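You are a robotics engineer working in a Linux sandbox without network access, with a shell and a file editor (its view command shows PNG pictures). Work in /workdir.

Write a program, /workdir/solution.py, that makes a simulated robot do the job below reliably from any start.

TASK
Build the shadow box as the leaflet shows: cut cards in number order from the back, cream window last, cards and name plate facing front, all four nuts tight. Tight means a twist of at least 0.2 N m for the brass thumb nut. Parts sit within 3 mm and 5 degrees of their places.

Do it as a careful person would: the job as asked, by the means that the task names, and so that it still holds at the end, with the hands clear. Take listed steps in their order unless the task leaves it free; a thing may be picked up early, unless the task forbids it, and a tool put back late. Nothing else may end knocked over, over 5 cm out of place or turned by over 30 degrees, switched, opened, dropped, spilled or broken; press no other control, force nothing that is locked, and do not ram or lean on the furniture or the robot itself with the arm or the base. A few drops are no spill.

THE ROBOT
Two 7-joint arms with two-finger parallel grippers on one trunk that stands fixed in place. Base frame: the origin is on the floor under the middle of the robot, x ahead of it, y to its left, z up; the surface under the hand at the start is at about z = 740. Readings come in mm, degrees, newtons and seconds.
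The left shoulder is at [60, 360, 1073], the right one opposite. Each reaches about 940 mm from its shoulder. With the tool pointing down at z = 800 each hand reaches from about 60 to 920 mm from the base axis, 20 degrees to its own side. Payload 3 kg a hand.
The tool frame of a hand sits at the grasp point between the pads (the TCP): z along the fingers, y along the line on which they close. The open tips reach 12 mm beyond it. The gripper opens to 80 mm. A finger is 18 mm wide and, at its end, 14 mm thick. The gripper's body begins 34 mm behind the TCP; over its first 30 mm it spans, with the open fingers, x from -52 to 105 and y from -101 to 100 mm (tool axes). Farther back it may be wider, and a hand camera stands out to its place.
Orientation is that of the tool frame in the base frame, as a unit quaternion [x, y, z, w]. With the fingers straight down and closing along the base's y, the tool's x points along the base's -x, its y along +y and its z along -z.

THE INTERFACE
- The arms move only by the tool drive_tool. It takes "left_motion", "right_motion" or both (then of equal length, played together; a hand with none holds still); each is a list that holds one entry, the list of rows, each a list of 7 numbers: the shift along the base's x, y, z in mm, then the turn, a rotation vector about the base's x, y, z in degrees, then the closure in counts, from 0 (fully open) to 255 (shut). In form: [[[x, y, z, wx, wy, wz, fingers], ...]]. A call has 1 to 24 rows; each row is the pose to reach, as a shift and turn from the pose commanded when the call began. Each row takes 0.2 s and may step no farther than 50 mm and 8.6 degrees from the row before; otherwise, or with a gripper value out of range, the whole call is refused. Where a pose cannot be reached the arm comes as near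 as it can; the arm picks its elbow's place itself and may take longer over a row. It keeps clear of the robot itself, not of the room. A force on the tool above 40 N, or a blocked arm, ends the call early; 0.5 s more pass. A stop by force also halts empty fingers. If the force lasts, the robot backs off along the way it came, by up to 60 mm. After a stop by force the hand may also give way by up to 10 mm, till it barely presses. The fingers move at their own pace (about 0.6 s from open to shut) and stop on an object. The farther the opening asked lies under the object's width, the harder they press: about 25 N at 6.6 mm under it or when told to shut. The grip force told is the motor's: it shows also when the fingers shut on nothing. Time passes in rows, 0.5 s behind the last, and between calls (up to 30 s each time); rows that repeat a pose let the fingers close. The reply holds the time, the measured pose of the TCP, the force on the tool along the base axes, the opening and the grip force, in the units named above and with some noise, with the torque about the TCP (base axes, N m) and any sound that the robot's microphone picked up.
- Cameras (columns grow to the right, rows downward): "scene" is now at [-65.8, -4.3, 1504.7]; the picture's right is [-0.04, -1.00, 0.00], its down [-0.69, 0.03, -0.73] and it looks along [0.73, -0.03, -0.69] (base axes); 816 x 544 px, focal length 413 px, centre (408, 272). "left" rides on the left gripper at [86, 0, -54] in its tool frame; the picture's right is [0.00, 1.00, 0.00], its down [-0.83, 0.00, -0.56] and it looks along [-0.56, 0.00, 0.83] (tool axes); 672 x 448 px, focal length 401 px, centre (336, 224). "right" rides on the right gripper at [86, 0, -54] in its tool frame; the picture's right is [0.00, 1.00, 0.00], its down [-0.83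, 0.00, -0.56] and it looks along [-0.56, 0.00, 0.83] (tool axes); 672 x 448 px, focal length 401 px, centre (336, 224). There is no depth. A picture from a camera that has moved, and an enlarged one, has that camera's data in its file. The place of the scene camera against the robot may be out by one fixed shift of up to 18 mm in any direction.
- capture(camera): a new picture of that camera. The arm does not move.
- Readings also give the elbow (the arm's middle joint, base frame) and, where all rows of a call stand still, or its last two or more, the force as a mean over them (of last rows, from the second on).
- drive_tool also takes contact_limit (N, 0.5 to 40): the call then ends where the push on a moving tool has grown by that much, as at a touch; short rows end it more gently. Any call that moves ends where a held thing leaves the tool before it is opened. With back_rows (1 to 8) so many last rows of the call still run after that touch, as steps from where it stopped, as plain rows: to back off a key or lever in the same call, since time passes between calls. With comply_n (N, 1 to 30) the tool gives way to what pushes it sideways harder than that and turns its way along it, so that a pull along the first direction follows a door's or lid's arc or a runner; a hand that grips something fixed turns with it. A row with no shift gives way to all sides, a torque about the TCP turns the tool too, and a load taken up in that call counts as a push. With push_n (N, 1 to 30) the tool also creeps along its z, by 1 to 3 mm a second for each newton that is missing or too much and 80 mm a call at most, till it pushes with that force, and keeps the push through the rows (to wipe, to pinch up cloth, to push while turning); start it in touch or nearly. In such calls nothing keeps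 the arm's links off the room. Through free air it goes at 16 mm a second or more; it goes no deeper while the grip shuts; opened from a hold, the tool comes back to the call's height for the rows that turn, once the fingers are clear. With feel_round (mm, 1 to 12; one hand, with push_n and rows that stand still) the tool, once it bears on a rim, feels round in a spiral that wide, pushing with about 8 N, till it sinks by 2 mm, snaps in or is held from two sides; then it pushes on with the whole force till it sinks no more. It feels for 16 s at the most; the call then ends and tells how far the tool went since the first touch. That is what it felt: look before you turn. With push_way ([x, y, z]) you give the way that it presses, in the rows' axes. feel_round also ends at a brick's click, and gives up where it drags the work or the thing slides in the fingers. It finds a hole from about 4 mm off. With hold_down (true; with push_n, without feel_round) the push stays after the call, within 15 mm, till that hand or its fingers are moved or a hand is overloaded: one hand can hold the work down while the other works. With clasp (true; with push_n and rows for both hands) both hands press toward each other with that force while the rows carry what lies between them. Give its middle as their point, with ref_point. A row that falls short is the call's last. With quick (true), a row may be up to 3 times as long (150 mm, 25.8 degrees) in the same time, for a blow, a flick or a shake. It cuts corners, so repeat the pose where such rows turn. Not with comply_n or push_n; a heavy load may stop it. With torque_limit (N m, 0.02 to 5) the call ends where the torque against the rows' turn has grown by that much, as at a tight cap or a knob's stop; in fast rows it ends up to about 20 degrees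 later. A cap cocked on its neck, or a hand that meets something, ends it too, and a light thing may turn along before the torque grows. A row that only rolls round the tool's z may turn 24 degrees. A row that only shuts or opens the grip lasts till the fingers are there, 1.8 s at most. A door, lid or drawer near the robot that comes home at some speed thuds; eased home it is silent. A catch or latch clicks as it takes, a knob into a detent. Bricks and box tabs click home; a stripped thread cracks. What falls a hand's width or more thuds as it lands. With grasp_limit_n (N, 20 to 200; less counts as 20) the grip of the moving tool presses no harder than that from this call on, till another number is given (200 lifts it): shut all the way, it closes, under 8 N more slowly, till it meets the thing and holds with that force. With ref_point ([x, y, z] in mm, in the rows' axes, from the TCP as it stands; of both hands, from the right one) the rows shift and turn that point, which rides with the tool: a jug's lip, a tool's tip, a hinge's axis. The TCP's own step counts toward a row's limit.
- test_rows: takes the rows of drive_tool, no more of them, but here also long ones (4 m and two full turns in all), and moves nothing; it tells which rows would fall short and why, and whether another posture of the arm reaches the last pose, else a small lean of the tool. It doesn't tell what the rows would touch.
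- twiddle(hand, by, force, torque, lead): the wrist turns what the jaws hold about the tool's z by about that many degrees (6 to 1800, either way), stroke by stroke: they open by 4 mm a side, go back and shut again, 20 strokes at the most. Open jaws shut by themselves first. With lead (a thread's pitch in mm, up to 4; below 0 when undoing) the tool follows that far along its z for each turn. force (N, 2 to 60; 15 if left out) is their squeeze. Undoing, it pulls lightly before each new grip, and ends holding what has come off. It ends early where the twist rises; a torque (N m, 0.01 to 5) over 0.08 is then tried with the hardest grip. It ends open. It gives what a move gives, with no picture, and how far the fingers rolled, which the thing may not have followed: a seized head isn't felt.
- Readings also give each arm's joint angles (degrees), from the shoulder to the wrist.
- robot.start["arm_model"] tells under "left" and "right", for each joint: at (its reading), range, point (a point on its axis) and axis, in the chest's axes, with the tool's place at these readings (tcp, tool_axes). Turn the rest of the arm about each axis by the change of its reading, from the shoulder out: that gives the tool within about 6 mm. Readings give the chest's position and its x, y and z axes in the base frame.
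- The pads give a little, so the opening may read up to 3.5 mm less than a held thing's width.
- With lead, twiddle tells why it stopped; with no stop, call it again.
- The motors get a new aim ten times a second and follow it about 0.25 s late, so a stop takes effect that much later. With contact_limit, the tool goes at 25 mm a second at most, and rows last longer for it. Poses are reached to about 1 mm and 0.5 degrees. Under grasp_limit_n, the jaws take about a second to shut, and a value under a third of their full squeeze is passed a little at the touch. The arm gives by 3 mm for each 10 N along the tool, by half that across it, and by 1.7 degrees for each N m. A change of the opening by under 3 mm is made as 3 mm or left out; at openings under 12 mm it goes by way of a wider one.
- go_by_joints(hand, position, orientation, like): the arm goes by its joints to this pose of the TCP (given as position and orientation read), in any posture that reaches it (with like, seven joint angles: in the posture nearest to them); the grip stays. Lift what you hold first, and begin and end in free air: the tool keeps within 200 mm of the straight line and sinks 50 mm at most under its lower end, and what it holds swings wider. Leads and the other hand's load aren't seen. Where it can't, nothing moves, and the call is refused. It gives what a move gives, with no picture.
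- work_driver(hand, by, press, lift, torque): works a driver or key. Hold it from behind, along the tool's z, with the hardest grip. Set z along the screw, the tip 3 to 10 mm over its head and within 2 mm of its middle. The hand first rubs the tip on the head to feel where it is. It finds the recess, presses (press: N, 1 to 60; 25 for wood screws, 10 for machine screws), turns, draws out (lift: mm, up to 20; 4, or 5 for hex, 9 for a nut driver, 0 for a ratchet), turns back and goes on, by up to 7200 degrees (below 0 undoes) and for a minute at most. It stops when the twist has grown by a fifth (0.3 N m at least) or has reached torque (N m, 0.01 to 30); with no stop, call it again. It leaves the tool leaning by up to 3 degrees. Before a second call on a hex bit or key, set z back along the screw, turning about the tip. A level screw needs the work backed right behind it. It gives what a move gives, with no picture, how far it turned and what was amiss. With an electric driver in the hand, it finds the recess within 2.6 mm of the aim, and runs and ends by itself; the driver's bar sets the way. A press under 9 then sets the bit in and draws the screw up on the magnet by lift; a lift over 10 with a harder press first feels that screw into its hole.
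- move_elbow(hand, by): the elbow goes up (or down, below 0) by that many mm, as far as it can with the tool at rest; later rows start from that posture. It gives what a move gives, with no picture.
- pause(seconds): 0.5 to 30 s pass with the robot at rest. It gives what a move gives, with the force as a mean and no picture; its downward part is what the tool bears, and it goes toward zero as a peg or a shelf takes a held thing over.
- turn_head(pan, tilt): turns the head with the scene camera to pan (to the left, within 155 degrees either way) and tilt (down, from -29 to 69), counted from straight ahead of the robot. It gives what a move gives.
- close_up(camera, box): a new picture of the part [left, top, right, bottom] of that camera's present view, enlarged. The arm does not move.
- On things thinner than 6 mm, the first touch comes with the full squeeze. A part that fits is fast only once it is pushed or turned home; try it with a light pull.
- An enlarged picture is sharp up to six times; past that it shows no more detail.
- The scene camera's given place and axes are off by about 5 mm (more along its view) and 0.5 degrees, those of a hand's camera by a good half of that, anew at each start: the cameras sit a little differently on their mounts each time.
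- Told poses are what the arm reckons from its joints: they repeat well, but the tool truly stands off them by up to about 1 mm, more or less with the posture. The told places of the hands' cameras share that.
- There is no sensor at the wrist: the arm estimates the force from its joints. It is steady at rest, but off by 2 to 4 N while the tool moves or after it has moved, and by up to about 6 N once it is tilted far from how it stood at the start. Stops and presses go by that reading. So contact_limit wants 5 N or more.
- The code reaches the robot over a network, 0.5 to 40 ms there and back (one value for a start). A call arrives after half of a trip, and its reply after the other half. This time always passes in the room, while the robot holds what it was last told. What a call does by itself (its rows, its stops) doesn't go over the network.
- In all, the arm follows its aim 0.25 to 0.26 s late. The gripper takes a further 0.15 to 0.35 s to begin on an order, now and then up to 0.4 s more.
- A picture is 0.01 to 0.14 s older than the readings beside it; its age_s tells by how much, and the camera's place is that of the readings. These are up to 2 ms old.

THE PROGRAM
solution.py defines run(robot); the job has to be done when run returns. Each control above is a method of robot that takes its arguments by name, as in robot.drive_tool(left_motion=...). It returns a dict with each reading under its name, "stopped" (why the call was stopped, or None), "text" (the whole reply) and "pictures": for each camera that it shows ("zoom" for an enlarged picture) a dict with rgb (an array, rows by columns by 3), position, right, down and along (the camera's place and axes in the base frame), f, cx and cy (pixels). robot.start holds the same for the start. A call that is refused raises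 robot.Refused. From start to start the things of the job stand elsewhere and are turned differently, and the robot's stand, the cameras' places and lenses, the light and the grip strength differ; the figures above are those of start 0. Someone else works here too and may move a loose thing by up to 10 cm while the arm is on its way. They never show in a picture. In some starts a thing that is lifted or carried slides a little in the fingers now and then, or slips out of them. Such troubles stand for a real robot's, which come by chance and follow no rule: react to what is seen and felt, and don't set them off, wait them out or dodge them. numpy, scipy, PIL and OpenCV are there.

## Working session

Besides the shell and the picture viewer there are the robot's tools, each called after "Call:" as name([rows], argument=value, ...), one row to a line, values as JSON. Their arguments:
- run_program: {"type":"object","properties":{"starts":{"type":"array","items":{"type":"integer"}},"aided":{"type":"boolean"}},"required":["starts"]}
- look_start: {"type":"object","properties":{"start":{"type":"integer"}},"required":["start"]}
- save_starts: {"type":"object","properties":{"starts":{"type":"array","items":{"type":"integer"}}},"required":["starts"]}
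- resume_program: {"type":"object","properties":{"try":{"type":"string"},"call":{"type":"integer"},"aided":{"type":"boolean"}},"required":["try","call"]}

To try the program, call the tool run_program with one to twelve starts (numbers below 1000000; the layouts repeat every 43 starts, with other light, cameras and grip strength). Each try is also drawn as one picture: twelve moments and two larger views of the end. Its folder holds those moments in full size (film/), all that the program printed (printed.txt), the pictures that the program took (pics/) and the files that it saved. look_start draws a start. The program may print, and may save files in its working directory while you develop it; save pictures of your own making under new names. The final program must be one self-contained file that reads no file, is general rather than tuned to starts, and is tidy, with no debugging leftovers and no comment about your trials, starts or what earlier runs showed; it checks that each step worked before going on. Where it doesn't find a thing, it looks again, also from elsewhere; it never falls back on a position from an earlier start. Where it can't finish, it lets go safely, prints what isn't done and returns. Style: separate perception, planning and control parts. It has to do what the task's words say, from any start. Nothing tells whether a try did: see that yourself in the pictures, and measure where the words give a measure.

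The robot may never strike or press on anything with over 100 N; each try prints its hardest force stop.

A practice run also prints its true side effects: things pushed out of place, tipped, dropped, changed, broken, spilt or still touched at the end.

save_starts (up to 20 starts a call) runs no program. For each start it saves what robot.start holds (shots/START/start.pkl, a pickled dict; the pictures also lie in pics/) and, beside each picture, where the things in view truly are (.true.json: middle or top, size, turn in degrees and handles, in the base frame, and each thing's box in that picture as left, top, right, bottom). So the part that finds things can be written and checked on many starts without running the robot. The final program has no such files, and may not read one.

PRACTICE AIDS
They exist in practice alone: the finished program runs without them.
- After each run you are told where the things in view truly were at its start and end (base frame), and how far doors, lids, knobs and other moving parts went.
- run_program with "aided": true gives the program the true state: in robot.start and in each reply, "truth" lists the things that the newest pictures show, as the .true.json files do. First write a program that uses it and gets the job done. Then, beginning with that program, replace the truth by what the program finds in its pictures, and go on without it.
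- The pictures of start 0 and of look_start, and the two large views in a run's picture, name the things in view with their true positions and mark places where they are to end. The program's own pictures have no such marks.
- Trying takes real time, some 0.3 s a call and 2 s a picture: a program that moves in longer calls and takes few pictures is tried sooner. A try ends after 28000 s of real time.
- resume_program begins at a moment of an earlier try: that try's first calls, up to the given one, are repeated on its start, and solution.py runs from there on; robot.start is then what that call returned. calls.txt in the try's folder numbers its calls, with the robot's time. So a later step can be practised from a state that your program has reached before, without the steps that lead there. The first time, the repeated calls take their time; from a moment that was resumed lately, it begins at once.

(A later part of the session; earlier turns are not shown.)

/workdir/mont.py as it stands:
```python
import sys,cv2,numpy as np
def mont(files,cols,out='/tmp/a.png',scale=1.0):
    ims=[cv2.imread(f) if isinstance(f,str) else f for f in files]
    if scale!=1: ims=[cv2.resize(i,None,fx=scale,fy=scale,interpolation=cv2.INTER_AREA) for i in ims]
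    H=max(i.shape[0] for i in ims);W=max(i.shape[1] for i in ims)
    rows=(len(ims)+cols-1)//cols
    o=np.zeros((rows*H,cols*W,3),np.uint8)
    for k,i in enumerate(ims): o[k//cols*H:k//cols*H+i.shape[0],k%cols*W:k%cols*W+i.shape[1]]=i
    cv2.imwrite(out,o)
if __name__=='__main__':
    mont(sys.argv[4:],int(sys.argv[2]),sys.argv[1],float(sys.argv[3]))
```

Call:
run_program(starts=[894688,586131,878220,727953,261771,713634])

```text
start 894688: the program ran to its end; ended at 1547 s after 610 calls; force stops 0; side effects: none; picture: runs/072_start894688/film.png
truly, at the start (base frame, mm): shadow box base middle [710.0, -61.0, 814.0], turned 8.0 degrees; grooved side middle [715.0, 122.0, 808.0], turned 90.0 degrees; grooved side middle [713.0, -446.0, 814.0], turned -90.0 degrees; blue cut card middle [787.0, 237.0, 807.0], turned -90.0 degrees; yellow cut card middle [622.0, 237.0, 807.0], turned -90.0 degrees; purple cut card middle [717.0, 237.0, 807.0], turned -90.0 degrees; teal cut card middle [835.0, 237.0, 807.0], turned -90.0 degrees; beige cut card middle [670.0, 237.0, 807.0], turned -90.0 degrees; brown cut card middle [764.0, 237.0, 807.0], turned -90.0 degrees; red cut card middle [599.0, 237.0, 807.0], turned -90.0 degrees; white cut card middle [693.0, 237.0, 807.0], turned -90.0 degrees; pink cut card middle [811.0, 237.0, 807.0], turned -90.0 degrees; green cut card middle [646.0, 237.0, 808.0], turned -90.0 degrees; cream window card middle [740.0, 237.0, 808.0], turned -90.0 degrees; clear top plate middle [762.0, -315.0, 784.0], turned -90.0 degrees; brass name plate middle [609.0, -315.0, 769.0], turned -90.0 degrees
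truly, at the end (base frame, mm): shadow box base middle [529.0, -54.0, 814.0], turned -91.0 degrees; grooved side middle [538.0, 31.0, 818.0], turned 89.0 degrees; grooved side middle [536.0, -138.0, 818.0], turned -90.0 degrees; blue cut card middle [592.0, -54.0, 817.0], turned -90.0 degrees; yellow cut card middle [581.0, -55.0, 817.0], turned -90.0 degrees; purple cut card middle [570.0, -53.0, 817.0], turned -90.0 degrees; teal cut card middle [559.0, -55.0, 817.0], turned -90.0 degrees; beige cut card middle [548.0, -53.0, 817.0], turned -90.0 degrees; brown cut card middle [537.0, -54.0, 817.0], turned -90.0 degrees; red cut card middle [526.0, -54.0, 817.0], turned -90.0 degrees; white cut card middle [515.0, -55.0, 817.0], turned -90.0 degrees; pink cut card middle [504.0, -54.0, 817.0], turned -90.0 degrees; green cut card middle [493.0, -54.0, 817.0], turned -91.0 degrees; cream window card middle [482.0, -54.0, 817.0], turned -90.0 degrees; clear top plate middle [536.0, -54.0, 888.0], turned -90.0 degrees; brass name plate middle [453.0, -53.0, 766.0], turned -91.0 degrees
Trying again: stopped in row 7 (left hand): the held thing left the tool; the commanded pose is now the measured one.
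Trying again: stopped in row 7 (right hand): the held thing left the tool; the commanded pose is now the measured one.
The shadow box is built.

start 586131: the program ran to its end; ended at 1529 s after 582 calls; force stops 0; side effects: none; picture: runs/072_start586131/film.png
truly, at the start (base frame, mm): shadow box base middle [668.0, -145.0, 814.0], turned -175.0 degrees; grooved side middle [715.0, 22.0, 808.0], turned 90.0 degrees; grooved side middle [715.0, -519.0, 814.0], turned -90.0 degrees; blue cut card middle [787.0, 137.0, 807.0], turned -90.0 degrees; yellow cut card middle [622.0, 137.0, 807.0], turned -90.0 degrees; purple cut card middle [717.0, 137.0, 807.0], turned -90.0 degrees; teal cut card middle [835.0, 137.0, 807.0], turned -90.0 degrees; beige cut card middle [670.0, 137.0, 807.0], turned -90.0 degrees; brown cut card middle [764.0, 137.0, 807.0], turned -90.0 degrees; red cut card middle [599.0, 137.0, 807.0], turned -90.0 degrees; white cut card middle [693.0, 137.0, 807.0], turned -90.0 degrees; pink cut card middle [811.0, 137.0, 807.0], turned -90.0 degrees; green cut card middle [646.0, 137.0, 808.0], turned -90.0 degrees; cream window card middle [740.0, 137.0, 808.0], turned -90.0 degrees; clear top plate middle [763.0, -388.0, 784.0], turned -90.0 degrees; brass name plate middle [610.0, -388.0, 769.0], turned -90.0 degrees
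truly, at the end (base frame, mm): shadow box base middle [479.0, -139.0, 814.0], turned -91.0 degrees; grooved side middle [488.0, -56.0, 818.0], turned 89.0 degrees; grooved side middle [486.0, -224.0, 818.0], turned -91.0 degrees; blue cut card middle [542.0, -141.0, 817.0], turned -91.0 degrees; yellow cut card middle [531.0, -139.0, 817.0], turned -91.0 degrees; purple cut card middle [520.0, -141.0, 817.0], turned -91.0 degrees; teal cut card middle [509.0, -141.0, 817.0], turned -91.0 degrees; beige cut card middle [498.0, -140.0, 817.0], turned -91.0 degrees; brown cut card middle [487.0, -141.0, 817.0], turned -91.0 degrees; red cut card middle [476.0, -141.0, 817.0], turned -91.0 degrees; white cut card middle [465.0, -141.0, 817.0], turned -91.0 degrees; pink cut card middle [454.0, -140.0, 817.0], turned -90.0 degrees; green cut card middle [443.0, -139.0, 817.0], turned -90.0 degrees; cream window card middle [433.0, -139.0, 817.0], turned -91.0 degrees; clear top plate middle [487.0, -139.0, 888.0], turned -91.0 degrees; brass name plate middle [403.0, -139.0, 766.0], turned -90.0 degrees
The shadow box is built.

start 878220: the program ran to its end; ended at 1821 s after 746 calls; force stops 0; side effects: none; picture: runs/072_start878220/film.png
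truly, at the start (base frame, mm): shadow box base middle [757.0, -200.0, 814.0], turned -92.0 degrees; grooved side middle [765.0, -28.0, 808.0], turned 90.0 degrees; grooved side middle [765.0, -569.0, 814.0], turned -90.0 degrees; blue cut card middle [837.0, 87.0, 807.0], turned -90.0 degrees; yellow cut card middle [672.0, 87.0, 807.0], turned -90.0 degrees; purple cut card middle [767.0, 87.0, 807.0], turned -90.0 degrees; teal cut card middle [885.0, 87.0, 807.0], turned -90.0 degrees; beige cut card middle [720.0, 87.0, 807.0], turned -90.0 degrees; brown cut card middle [814.0, 87.0, 807.0], turned -90.0 degrees; red cut card middle [649.0, 87.0, 807.0], turned -90.0 degrees; white cut card middle [743.0, 87.0, 807.0], turned -90.0 degrees; pink cut card middle [861.0, 87.0, 807.0], turned -90.0 degrees; green cut card middle [696.0, 87.0, 808.0], turned -90.0 degrees; cream window card middle [790.0, 87.0, 808.0], turned -90.0 degrees; clear top plate middle [813.0, -438.0, 784.0], turned -90.0 degrees; brass name plate middle [660.0, -438.0, 769.0], turned -90.0 degrees
truly, at the end (base frame, mm): shadow box base middle [453.0, -190.0, 814.0], turned -93.0 degrees; grooved side middle [465.0, -107.0, 818.0], turned 87.0 degrees; grooved side middle [457.0, -275.0, 818.0], turned -92.0 degrees; blue cut card middle [516.0, -193.0, 817.0], turned -92.0 degrees; yellow cut card middle [505.0, -193.0, 817.0], turned -92.0 degrees; purple cut card middle [494.0, -192.0, 817.0], turned -92.0 degrees; teal cut card middle [483.0, -192.0, 817.0], turned -92.0 degrees; beige cut card middle [472.0, -191.0, 817.0], turned -92.0 degrees; brown cut card middle [461.0, -191.0, 817.0], turned -92.0 degrees; red cut card middle [450.0, -190.0, 817.0], turned -92.0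 degrees; white cut card middle [439.0, -190.0, 817.0], turned -92.0 degrees; pink cut card middle [428.0, -190.0, 817.0], turned -92.0 degrees; green cut card middle [417.0, -189.0, 817.0], turned -92.0 degrees; cream window card middle [406.0, -188.0, 817.0], turned -92.0 degrees; clear top plate middle [461.0, -191.0, 888.0], turned -93.0 degrees; brass name plate middle [377.0, -186.0, 766.0], turned -93.0 degrees
The shadow box is built.

start 727953: the program ran to its end; ended at 1437 s after 546 calls; force stops 0; side effects: none; picture: runs/072_start727953/film.png
truly, at the start (base frame, mm): shadow box base middle [677.0, -104.0, 814.0], turned -89.0 degrees; grooved side middle [665.0, 72.0, 808.0], turned 90.0 degrees; grooved side middle [665.0, -469.0, 814.0], turned -90.0 degrees; blue cut card middle [737.0, 187.0, 807.0], turned -90.0 degrees; yellow cut card middle [572.0, 187.0, 807.0], turned -90.0 degrees; purple cut card middle [667.0, 187.0, 807.0], turned -90.0 degrees; teal cut card middle [785.0, 187.0, 807.0], turned -90.0 degrees; beige cut card middle [620.0, 187.0, 807.0], turned -90.0 degrees; brown cut card middle [714.0, 187.0, 807.0], turned -90.0 degrees; red cut card middle [549.0, 187.0, 807.0], turned -90.0 degrees; white cut card middle [643.0, 187.0, 807.0], turned -90.0 degrees; pink cut card middle [761.0, 187.0, 807.0], turned -90.0 degrees; green cut card middle [596.0, 187.0, 808.0], turned -90.0 degrees; cream window card middle [690.0, 187.0, 808.0], turned -90.0 degrees; clear top plate middle [713.0, -338.0, 784.0], turned -90.0 degrees; brass name plate middle [560.0, -338.0, 769.0], turned -90.0 degrees
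truly, at the end (base frame, mm): shadow box base middle [479.0, -92.0, 814.0], turned -92.0 degrees; grooved side middle [491.0, -9.0, 818.0], turned 88.0 degrees; grooved side middle [484.0, -176.0, 818.0], turned -92.0 degrees; blue cut card middle [542.0, -95.0, 817.0], turned -92.0 degrees; yellow cut card middle [532.0, -95.0, 817.0], turned -92.0 degrees; purple cut card middle [521.0, -94.0, 817.0], turned -92.0 degrees; teal cut card middle [510.0, -94.0, 817.0], turned -92.0 degrees; beige cut card middle [499.0, -93.0, 817.0], turned -92.0 degrees; brown cut card middle [488.0, -93.0, 817.0], turned -92.0 degrees; red cut card middle [477.0, -92.0, 817.0], turned -92.0 degrees; white cut card middle [466.0, -92.0, 817.0], turned -92.0 degrees; pink cut card middle [455.0, -91.0, 817.0], turned -92.0 degrees; green cut card middle [443.0, -91.0, 817.0], turned -92.0 degrees; cream window card middle [432.0, -91.0, 817.0], turned -92.0 degrees; clear top plate middle [488.0, -92.0, 888.0], turned -92.0 degrees; brass name plate middle [403.0, -89.0, 766.0], turned -92.0 degrees
The shadow box is built.

start 261771: the program ran to its end; ended at 821 s after 442 calls; force stops 0; side effects: none; picture: runs/072_start261771/film.png
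truly, at the start (base frame, mm): shadow box base middle [710.0, -61.0, 814.0], turned 8.0 degrees; grooved side middle [715.0, 122.0, 808.0], turned 90.0 degrees; grooved side middle [713.0, -446.0, 814.0], turned -90.0 degrees; blue cut card middle [787.0, 237.0, 807.0], turned -90.0 degrees; yellow cut card middle [622.0, 237.0, 807.0], turned -90.0 degrees; purple cut card middle [717.0, 237.0, 807.0], turned -90.0 degrees; teal cut card middle [835.0, 237.0, 807.0], turned -90.0 degrees; beige cut card middle [670.0, 237.0, 807.0], turned -90.0 degrees; brown cut card middle [764.0, 237.0, 807.0], turned -90.0 degrees; red cut card middle [599.0, 237.0, 807.0], turned -90.0 degrees; white cut card middle [693.0, 237.0, 807.0], turned -90.0 degrees; pink cut card middle [811.0, 237.0, 807.0], turned -90.0 degrees; green cut card middle [646.0, 237.0, 808.0], turned -90.0 degrees; cream window card middle [740.0, 237.0, 808.0], turned -90.0 degrees; clear top plate middle [762.0, -315.0, 784.0], turned -90.0 degrees; brass name plate middle [609.0, -315.0, 769.0], turned -90.0 degrees
truly, at the end (base frame, mm): shadow box base middle [530.0, -52.0, 814.0], turned -90.0 degrees; grooved side middle [538.0, 31.0, 818.0], turned 90.0 degrees; grooved side middle [538.0, -137.0, 818.0], turned -90.0 degrees; blue cut card middle [593.0, -53.0, 817.0], turned -90.0 degrees; yellow cut card middle [582.0, -53.0, 817.0], turned -90.0 degrees; purple cut card middle [571.0, -54.0, 817.0], turned -90.0 degrees; teal cut card middle [560.0, -53.0, 817.0], turned -90.0 degrees; beige cut card middle [549.0, -53.0, 817.0], turned -90.0 degrees; brown cut card middle [538.0, -53.0, 817.0], turned -90.0 degrees; red cut card middle [527.0, -53.0, 817.0], turned -90.0 degrees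; white cut card middle [516.0, -53.0, 817.0], turned -90.0 degrees; pink cut card middle [505.0, -53.0, 817.0], turned -90.0 degrees; green cut card middle [494.0, -52.0, 817.0], turned -90.0 degrees; cream window card middle [797.0, 238.0, 767.0], turned -90.0 degrees; clear top plate middle [762.0, -315.0, 784.0], turned -90.0 degrees; brass name plate middle [609.0, -315.0, 769.0], turned -90.0 degrees
Trying again: stopped in row 1 (left hand): the held thing left the tool; the commanded pose is now the measured one.
Trying again: the cream window is nowhere that the fingers could take it from.
Trying again: the cream window is nowhere that the fingers could take it from.
Trying again: the cream window is nowhere that the fingers could take it from.
Trying again: the cream window is nowhere that the fingers could take it from.
Stopped: the cream window is nowhere that the fingers could take it from. Not done: cream window, name plate, top plate, nut 1, nut 2, nut 3, nut 4, clearing up and the last check.

start 713634: the program ran to its end; ended at 1518 s after 582 calls; force stops 0; side effects: none; picture: runs/072_start713634/film.png
truly, at the start (base frame, mm): shadow box base middle [677.0, -104.0, 814.0], turned -89.0 degrees; grooved side middle [665.0, 72.0, 808.0], turned 90.0 degrees; grooved side middle [665.0, -469.0, 814.0], turned -90.0 degrees; blue cut card middle [737.0, 187.0, 807.0], turned -90.0 degrees; yellow cut card middle [572.0, 187.0, 807.0], turned -90.0 degrees; purple cut card middle [667.0, 187.0, 807.0], turned -90.0 degrees; teal cut card middle [785.0, 187.0, 807.0], turned -90.0 degrees; beige cut card middle [620.0, 187.0, 807.0], turned -90.0 degrees; brown cut card middle [714.0, 187.0, 807.0], turned -90.0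 degrees; red cut card middle [549.0, 187.0, 807.0], turned -90.0 degrees; white cut card middle [643.0, 187.0, 807.0], turned -90.0 degrees; pink cut card middle [761.0, 187.0, 807.0], turned -90.0 degrees; green cut card middle [596.0, 187.0, 808.0], turned -90.0 degrees; cream window card middle [690.0, 187.0, 808.0], turned -90.0 degrees; clear top plate middle [713.0, -338.0, 784.0], turned -90.0 degrees; brass name plate middle [560.0, -338.0, 769.0], turned -90.0 degrees
truly, at the end (base frame, mm): shadow box base middle [480.0, -92.0, 814.0], turned -92.0 degrees; grooved side middle [491.0, -8.0, 818.0], turned 88.0 degrees; grooved side middle [485.0, -176.0, 818.0], turned -92.0 degrees; blue cut card middle [543.0, -94.0, 817.0], turned -92.0 degrees; yellow cut card middle [532.0, -94.0, 817.0], turned -92.0 degrees; purple cut card middle [521.0, -93.0, 817.0], turned -92.0 degrees; teal cut card middle [510.0, -93.0, 817.0], turned -92.0 degrees; beige cut card middle [499.0, -92.0, 817.0], turned -92.0 degrees; brown cut card middle [488.0, -93.0, 817.0], turned -92.0 degrees; red cut card middle [477.0, -92.0, 817.0], turned -92.0 degrees; white cut card middle [466.0, -92.0, 817.0], turned -92.0 degrees; pink cut card middle [455.0, -91.0, 817.0], turned -92.0 degrees; green cut card middle [444.0, -91.0, 817.0], turned -92.0 degrees; cream window card middle [433.0, -91.0, 817.0], turned -92.0 degrees; clear top plate middle [487.0, -92.0, 888.0], turned -92.0 degrees; brass name plate middle [404.0, -89.0, 766.0], turned -92.0 degrees
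Trying again: stopped in row 3 (right hand): the held thing left the tool; the commanded pose is now the measured one.
The shadow box is built.
```

```bash
cd /workdir && md5sum solution.py final_a.py && python3 mont.py /tmp/m.png 3 0.62 $(for s in 894688 586131 878220 727953 261771 713634; do ls runs/072_start$s/pics/*zoom.png | sort -t/ -k4 -n | tail -1; done)
```

```text
6cd4379ecaaa12756702cd96d90b3b83  solution.py
6cd4379ecaaa12756702cd96d90b3b83  final_a.py
```

View /tmp/m.png

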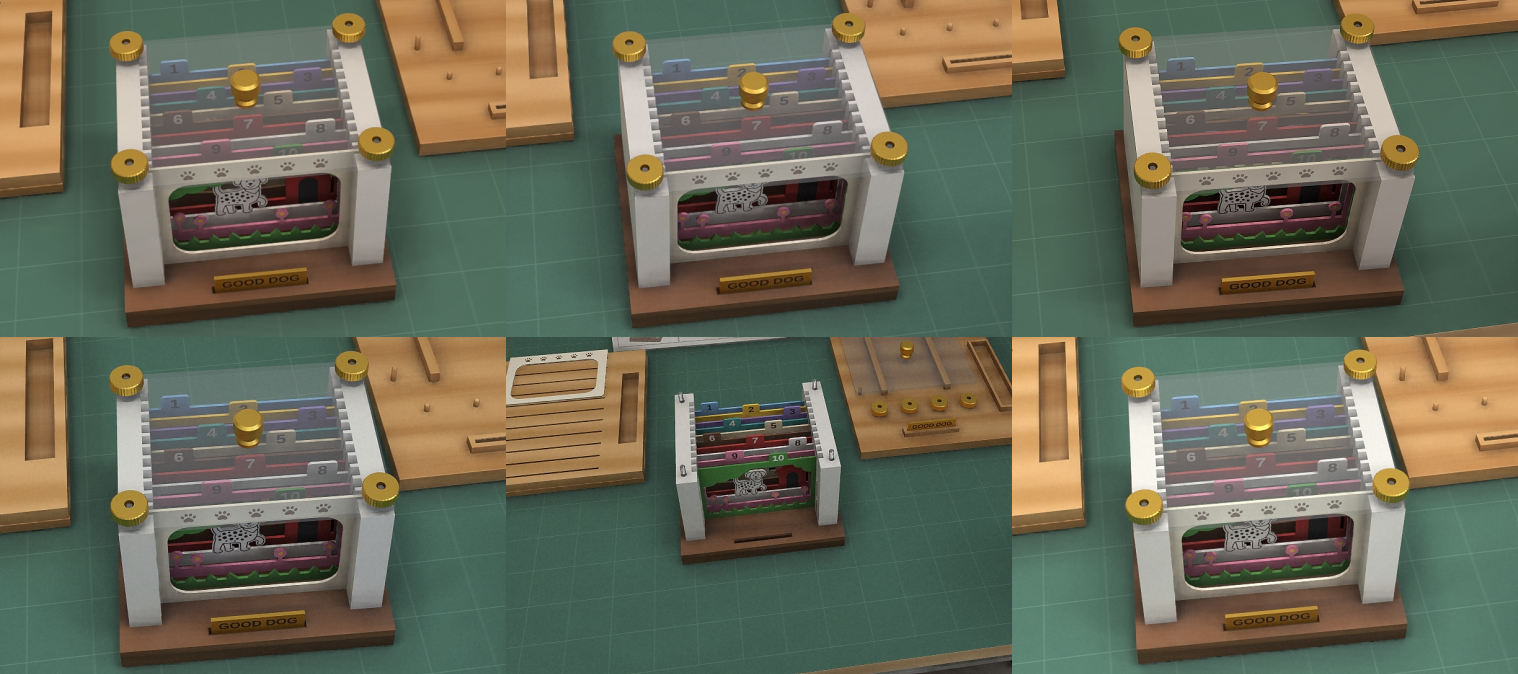

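Call:
run_program(starts=[172674,927529,815780,744740])

```text
start 172674: the program ran to its end; ended at 1464 s after 551 calls; force stops 0; side effects: none; picture: runs/073_start172674/film.png
truly, at the start (base frame, mm): shadow box base middle [673.0, -30.0, 814.0], turned -12.0 degrees; grooved side middle [715.0, 122.0, 808.0], turned 90.0 degrees; grooved side middle [715.0, -419.0, 814.0], turned -90.0 degrees; blue cut card middle [787.0, 237.0, 807.0], turned -90.0 degrees; yellow cut card middle [622.0, 237.0, 807.0], turned -90.0 degrees; purple cut card middle [717.0, 237.0, 807.0], turned -90.0 degrees; teal cut card middle [835.0, 237.0, 807.0], turned -90.0 degrees; beige cut card middle [670.0, 237.0, 807.0], turned -90.0 degrees; brown cut card middle [764.0, 237.0, 807.0], turned -90.0 degrees; red cut card middle [599.0, 237.0, 807.0], turned -90.0 degrees; white cut card middle [693.0, 237.0, 807.0], turned -90.0 degrees; pink cut card middle [811.0, 237.0, 807.0], turned -90.0 degrees; green cut card middle [646.0, 237.0, 808.0], turned -90.0 degrees; cream window card middle [740.0, 237.0, 808.0], turned -90.0 degrees; clear top plate middle [763.0, -288.0, 784.0], turned -90.0 degrees; brass name plate middle [610.0, -288.0, 769.0], turned -90.0 degrees
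truly, at the end (base frame, mm): shadow box base middle [527.0, -40.0, 814.0], turned -90.0 degrees; grooved side middle [534.0, 44.0, 818.0], turned 90.0 degrees; grooved side middle [534.0, -124.0, 818.0], turned -90.0 degrees; blue cut card middle [590.0, -40.0, 817.0], turned -90.0 degrees; yellow cut card middle [579.0, -39.0, 817.0], turned -90.0 degrees; purple cut card middle [568.0, -39.0, 817.0], turned -90.0 degrees; teal cut card middle [557.0, -39.0, 817.0], turned -90.0 degrees; beige cut card middle [546.0, -39.0, 817.0], turned -90.0 degrees; brown cut card middle [534.0, -40.0, 817.0], turned -90.0 degrees; red cut card middle [523.0, -40.0, 817.0], turned -90.0 degrees; white cut card middle [512.0, -40.0, 817.0], turned -90.0 degrees; pink cut card middle [501.0, -40.0, 817.0], turned -90.0 degrees; green cut card middle [490.0, -40.0, 817.0], turned -90.0 degrees; cream window card middle [479.0, -40.0, 817.0], turned -90.0 degrees; clear top plate middle [535.0, -39.0, 888.0], turned -90.0 degrees; brass name plate middle [451.0, -40.0, 766.0], turned -90.0 degrees
The shadow box is built.

start 927529: the program ran to its end; ended at 1538 s after 593 calls; force stops 0; side effects: none; picture: runs/073_start927529/film.png
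truly, at the start (base frame, mm): shadow box base middle [707.0, 5.0, 814.0], turned -97.0 degrees; grooved side middle [715.0, 172.0, 808.0], turned 90.0 degrees; grooved side middle [715.0, -369.0, 814.0], turned -90.0 degrees; blue cut card middle [787.0, 287.0, 807.0], turned -90.0 degrees; yellow cut card middle [622.0, 287.0, 807.0], turned -90.0 degrees; purple cut card middle [717.0, 287.0, 807.0], turned -90.0 degrees; teal cut card middle [835.0, 287.0, 807.0], turned -90.0 degrees; beige cut card middle [670.0, 287.0, 807.0], turned -90.0 degrees; brown cut card middle [764.0, 287.0, 807.0], turned -90.0 degrees; red cut card middle [599.0, 287.0, 807.0], turned -90.0 degrees; white cut card middle [693.0, 287.0, 807.0], turned -90.0 degrees; pink cut card middle [811.0, 287.0, 807.0], turned -90.0 degrees; green cut card middle [646.0, 287.0, 808.0], turned -90.0 degrees; cream window card middle [740.0, 287.0, 808.0], turned -90.0 degrees; clear top plate middle [763.0, -238.0, 784.0], turned -90.0 degrees; brass name plate middle [610.0, -238.0, 769.0], turned -90.0 degrees
truly, at the end (base frame, mm): shadow box base middle [529.0, 10.0, 814.0], turned -91.0 degrees; grooved side middle [539.0, 94.0, 818.0], turned 89.0 degrees; grooved side middle [536.0, -74.0, 818.0], turned -91.0 degrees; blue cut card middle [592.0, 9.0, 817.0], turned -91.0 degrees; yellow cut card middle [582.0, 10.0, 817.0], turned -91.0 degrees; purple cut card middle [570.0, 9.0, 817.0], turned -91.0 degrees; teal cut card middle [559.0, 9.0, 817.0], turned -91.0 degrees; beige cut card middle [548.0, 10.0, 817.0], turned -91.0 degrees; brown cut card middle [537.0, 9.0, 817.0], turned -91.0 degrees; red cut card middle [526.0, 10.0, 817.0], turned -91.0 degrees; white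 cut card middle [515.0, 10.0, 817.0], turned -91.0 degrees; pink cut card middle [504.0, 10.0, 817.0], turned -91.0 degrees; green cut card middle [494.0, 10.0, 817.0], turned -91.0 degrees; cream window card middle [483.0, 11.0, 817.0], turned -91.0 degrees; clear top plate middle [538.0, 9.0, 888.0], turned -91.0 degrees; brass name plate middle [453.0, 11.0, 766.0], turned -91.0 degrees
Trying again: the fingers met something at the purple card 3.
Trying again: the nut 3 is not home.
The shadow box is built.

start 815780: the program ran to its end; ended at 1470 s after 552 calls; force stops 0; side effects: none; picture: runs/073_start815780/film.png
truly, at the start (base frame, mm): shadow box base middle [627.0, -109.0, 814.0], turned 0.0 degrees; grooved side middle [665.0, 72.0, 808.0], turned 90.0 degrees; grooved side middle [665.0, -469.0, 814.0], turned -90.0 degrees; blue cut card middle [737.0, 187.0, 807.0], turned -90.0 degrees; yellow cut card middle [572.0, 187.0, 807.0], turned -90.0 degrees; purple cut card middle [667.0, 187.0, 807.0], turned -90.0 degrees; teal cut card middle [785.0, 187.0, 807.0], turned -90.0 degrees; beige cut card middle [620.0, 187.0, 807.0], turned -90.0 degrees; brown cut card middle [714.0, 187.0, 807.0], turned -90.0 degrees; red cut card middle [549.0, 187.0, 807.0], turned -90.0 degrees; white cut card middle [643.0, 187.0, 807.0], turned -90.0 degrees; pink cut card middle [761.0, 187.0, 807.0], turned -90.0 degrees; green cut card middle [596.0, 187.0, 808.0], turned -90.0 degrees; cream window card middle [690.0, 187.0, 808.0], turned -90.0 degrees; clear top plate middle [713.0, -338.0, 784.0], turned -90.0 degrees; brass name plate middle [560.0, -338.0, 769.0], turned -90.0 degrees
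truly, at the end (base frame, mm): shadow box base middle [479.0, -92.0, 814.0], turned -92.0 degrees; grooved side middle [490.0, -8.0, 818.0], turned 88.0 degrees; grooved side middle [485.0, -177.0, 818.0], turned -92.0 degrees; blue cut card middle [542.0, -95.0, 817.0], turned -92.0 degrees; yellow cut card middle [531.0, -95.0, 817.0], turned -92.0 degrees; purple cut card middle [520.0, -95.0, 817.0], turned -92.0 degrees; teal cut card middle [509.0, -93.0, 817.0], turned -92.0 degrees; beige cut card middle [499.0, -94.0, 817.0], turned -92.0 degrees; brown cut card middle [487.0, -94.0, 817.0], turned -92.0 degrees; red cut card middle [476.0, -93.0, 817.0], turned -92.0 degrees; white cut card middle [465.0, -92.0, 817.0], turned -92.0 degrees; pink cut card middle [454.0, -92.0, 817.0], turned -92.0 degrees; green cut card middle [443.0, -92.0, 817.0], turned -92.0 degrees; cream window card middle [432.0, -92.0, 817.0], turned -92.0 degrees; clear top plate middle [488.0, -92.0, 888.0], turned -92.0 degrees; brass name plate middle [403.0, -90.0, 766.0], turned -92.0 degrees
The shadow box is built.

start 744740: the program ran to its end; ended at 1462 s after 560 calls; force stops 0; side effects: none; picture: runs/073_start744740/film.png
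truly, at the start (base frame, mm): shadow box base middle [661.0, -135.0, 814.0], turned 16.0 degrees; grooved side middle [665.0, 22.0, 808.0], turned 90.0 degrees; grooved side middle [665.0, -519.0, 814.0], turned -90.0 degrees; blue cut card middle [737.0, 137.0, 807.0], turned -90.0 degrees; yellow cut card middle [572.0, 137.0, 807.0], turned -90.0 degrees; purple cut card middle [667.0, 137.0, 807.0], turned -90.0 degrees; teal cut card middle [785.0, 137.0, 807.0], turned -90.0 degrees; beige cut card middle [620.0, 137.0, 807.0], turned -90.0 degrees; brown cut card middle [714.0, 137.0, 807.0], turned -90.0 degrees; red cut card middle [549.0, 137.0, 807.0], turned -90.0 degrees; white cut card middle [643.0, 137.0, 807.0], turned -90.0 degrees; pink cut card middle [761.0, 137.0, 807.0], turned -90.0 degrees; green cut card middle [596.0, 137.0, 808.0], turned -90.0 degrees; cream window card middle [690.0, 137.0, 808.0], turned -90.0 degrees; clear top plate middle [713.0, -388.0, 784.0], turned -90.0 degrees; brass name plate middle [560.0, -388.0, 769.0], turned -90.0 degrees
truly, at the end (base frame, mm): shadow box base middle [477.0, -141.0, 814.0], turned -91.0 degrees; grooved side middle [487.0, -58.0, 818.0], turned 89.0 degrees; grooved side middle [484.0, -225.0, 818.0], turned -91.0 degrees; blue cut card middle [541.0, -142.0, 817.0], turned -91.0 degrees; yellow cut card middle [530.0, -143.0, 817.0], turned -91.0 degrees; purple cut card middle [519.0, -143.0, 817.0], turned -91.0 degrees; teal cut card middle [508.0, -142.0, 817.0], turned -91.0 degrees; beige cut card middle [496.0, -142.0, 817.0], turned -91.0 degrees; brown cut card middle [486.0, -142.0, 817.0], turned -91.0 degrees; red cut card middle [474.0, -141.0, 817.0], turned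 -91.0 degrees; white cut card middle [463.0, -141.0, 817.0], turned -91.0 degrees; pink cut card middle [452.0, -141.0, 817.0], turned -91.0 degrees; green cut card middle [441.0, -140.0, 817.0], turned -91.0 degrees; cream window card middle [431.0, -140.0, 817.0], turned -91.0 degrees; clear top plate middle [486.0, -141.0, 888.0], turned -91.0 degrees; brass name plate middle [402.0, -139.0, 766.0], turned -91.0 degrees
The shadow box is built.
```

```bash
cd /workdir && python3 mont.py /tmp/m.png 2 0.75 $(for s in 172674 927529 815780 744740; do ls runs/073_start$s/pics/*zoom.png | sort -t/ -k4 -n | tail -1; done)
```

```text
(no output)
```

View /tmp/m.png

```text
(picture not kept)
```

```bash
cd /workdir && md5sum solution.py final_a.py runs/07[23]_*/solution.py | awk '{print $1}' | sort | uniq -c; awk 'length>100' solution.py | wc -l; grep -nE "open\(|pickle|truth|import os" solution.py; for d in runs/07[23]_*; do echo "$d: $(grep -c 'left the tool' $d/printed.txt) slips; $(grep -c twiddle $d/calls.txt) twiddles; $(tail -1 $d/printed.txt | cut -c1-60)"; done
for s in 894688 713634; do echo $s; grep -n "capture" runs/072_start$s/calls.txt | awk -F'[: ]' '{n=$2; if (n-p==2) c++; else c=0; if (c==3) print "  look-round ending at call", n, $3, "s"; p=n}'; grep -m1 twiddle runs/072_start$s/calls.txt; done
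```

```text
     12 6cd4379ecaaa12756702cd96d90b3b83
0
runs/072_start261771: 1 slips; 0 twiddles; Stopped: the cream window is nowhere that the fingers could 
runs/072_start586131: 0 slips; 12 twiddles; The shadow box is built.
runs/072_start713634: 1 slips; 12 twiddles; The shadow box is built.
runs/072_start727953: 0 slips; 12 twiddles; The shadow box is built.
runs/072_start878220: 0 slips; 12 twiddles; The shadow box is built.
runs/072_start894688: 2 slips; 12 twiddles; The shadow box is built.
runs/073_start172674: 0 slips; 12 twiddles; The shadow box is built.
runs/073_start744740: 0 slips; 12 twiddles; The shadow box is built.
runs/073_start815780: 0 slips; 12 twiddles; The shadow box is built.
runs/073_start927529: 0 slips; 13 twiddles; The shadow box is built.
894688
  look-round ending at call 18 26.6 s
  look-round ending at call 27 44.8 s
  look-round ending at call 187 297.4 s
  look-round ending at call 429 662.1 s
450 758.5 s twiddle
713634
  look-round ending at call 18 27.5 s
  look-round ending at call 28 47.3 s
  look-round ending at call 392 588.6 s
414 692.4 s twiddle
```

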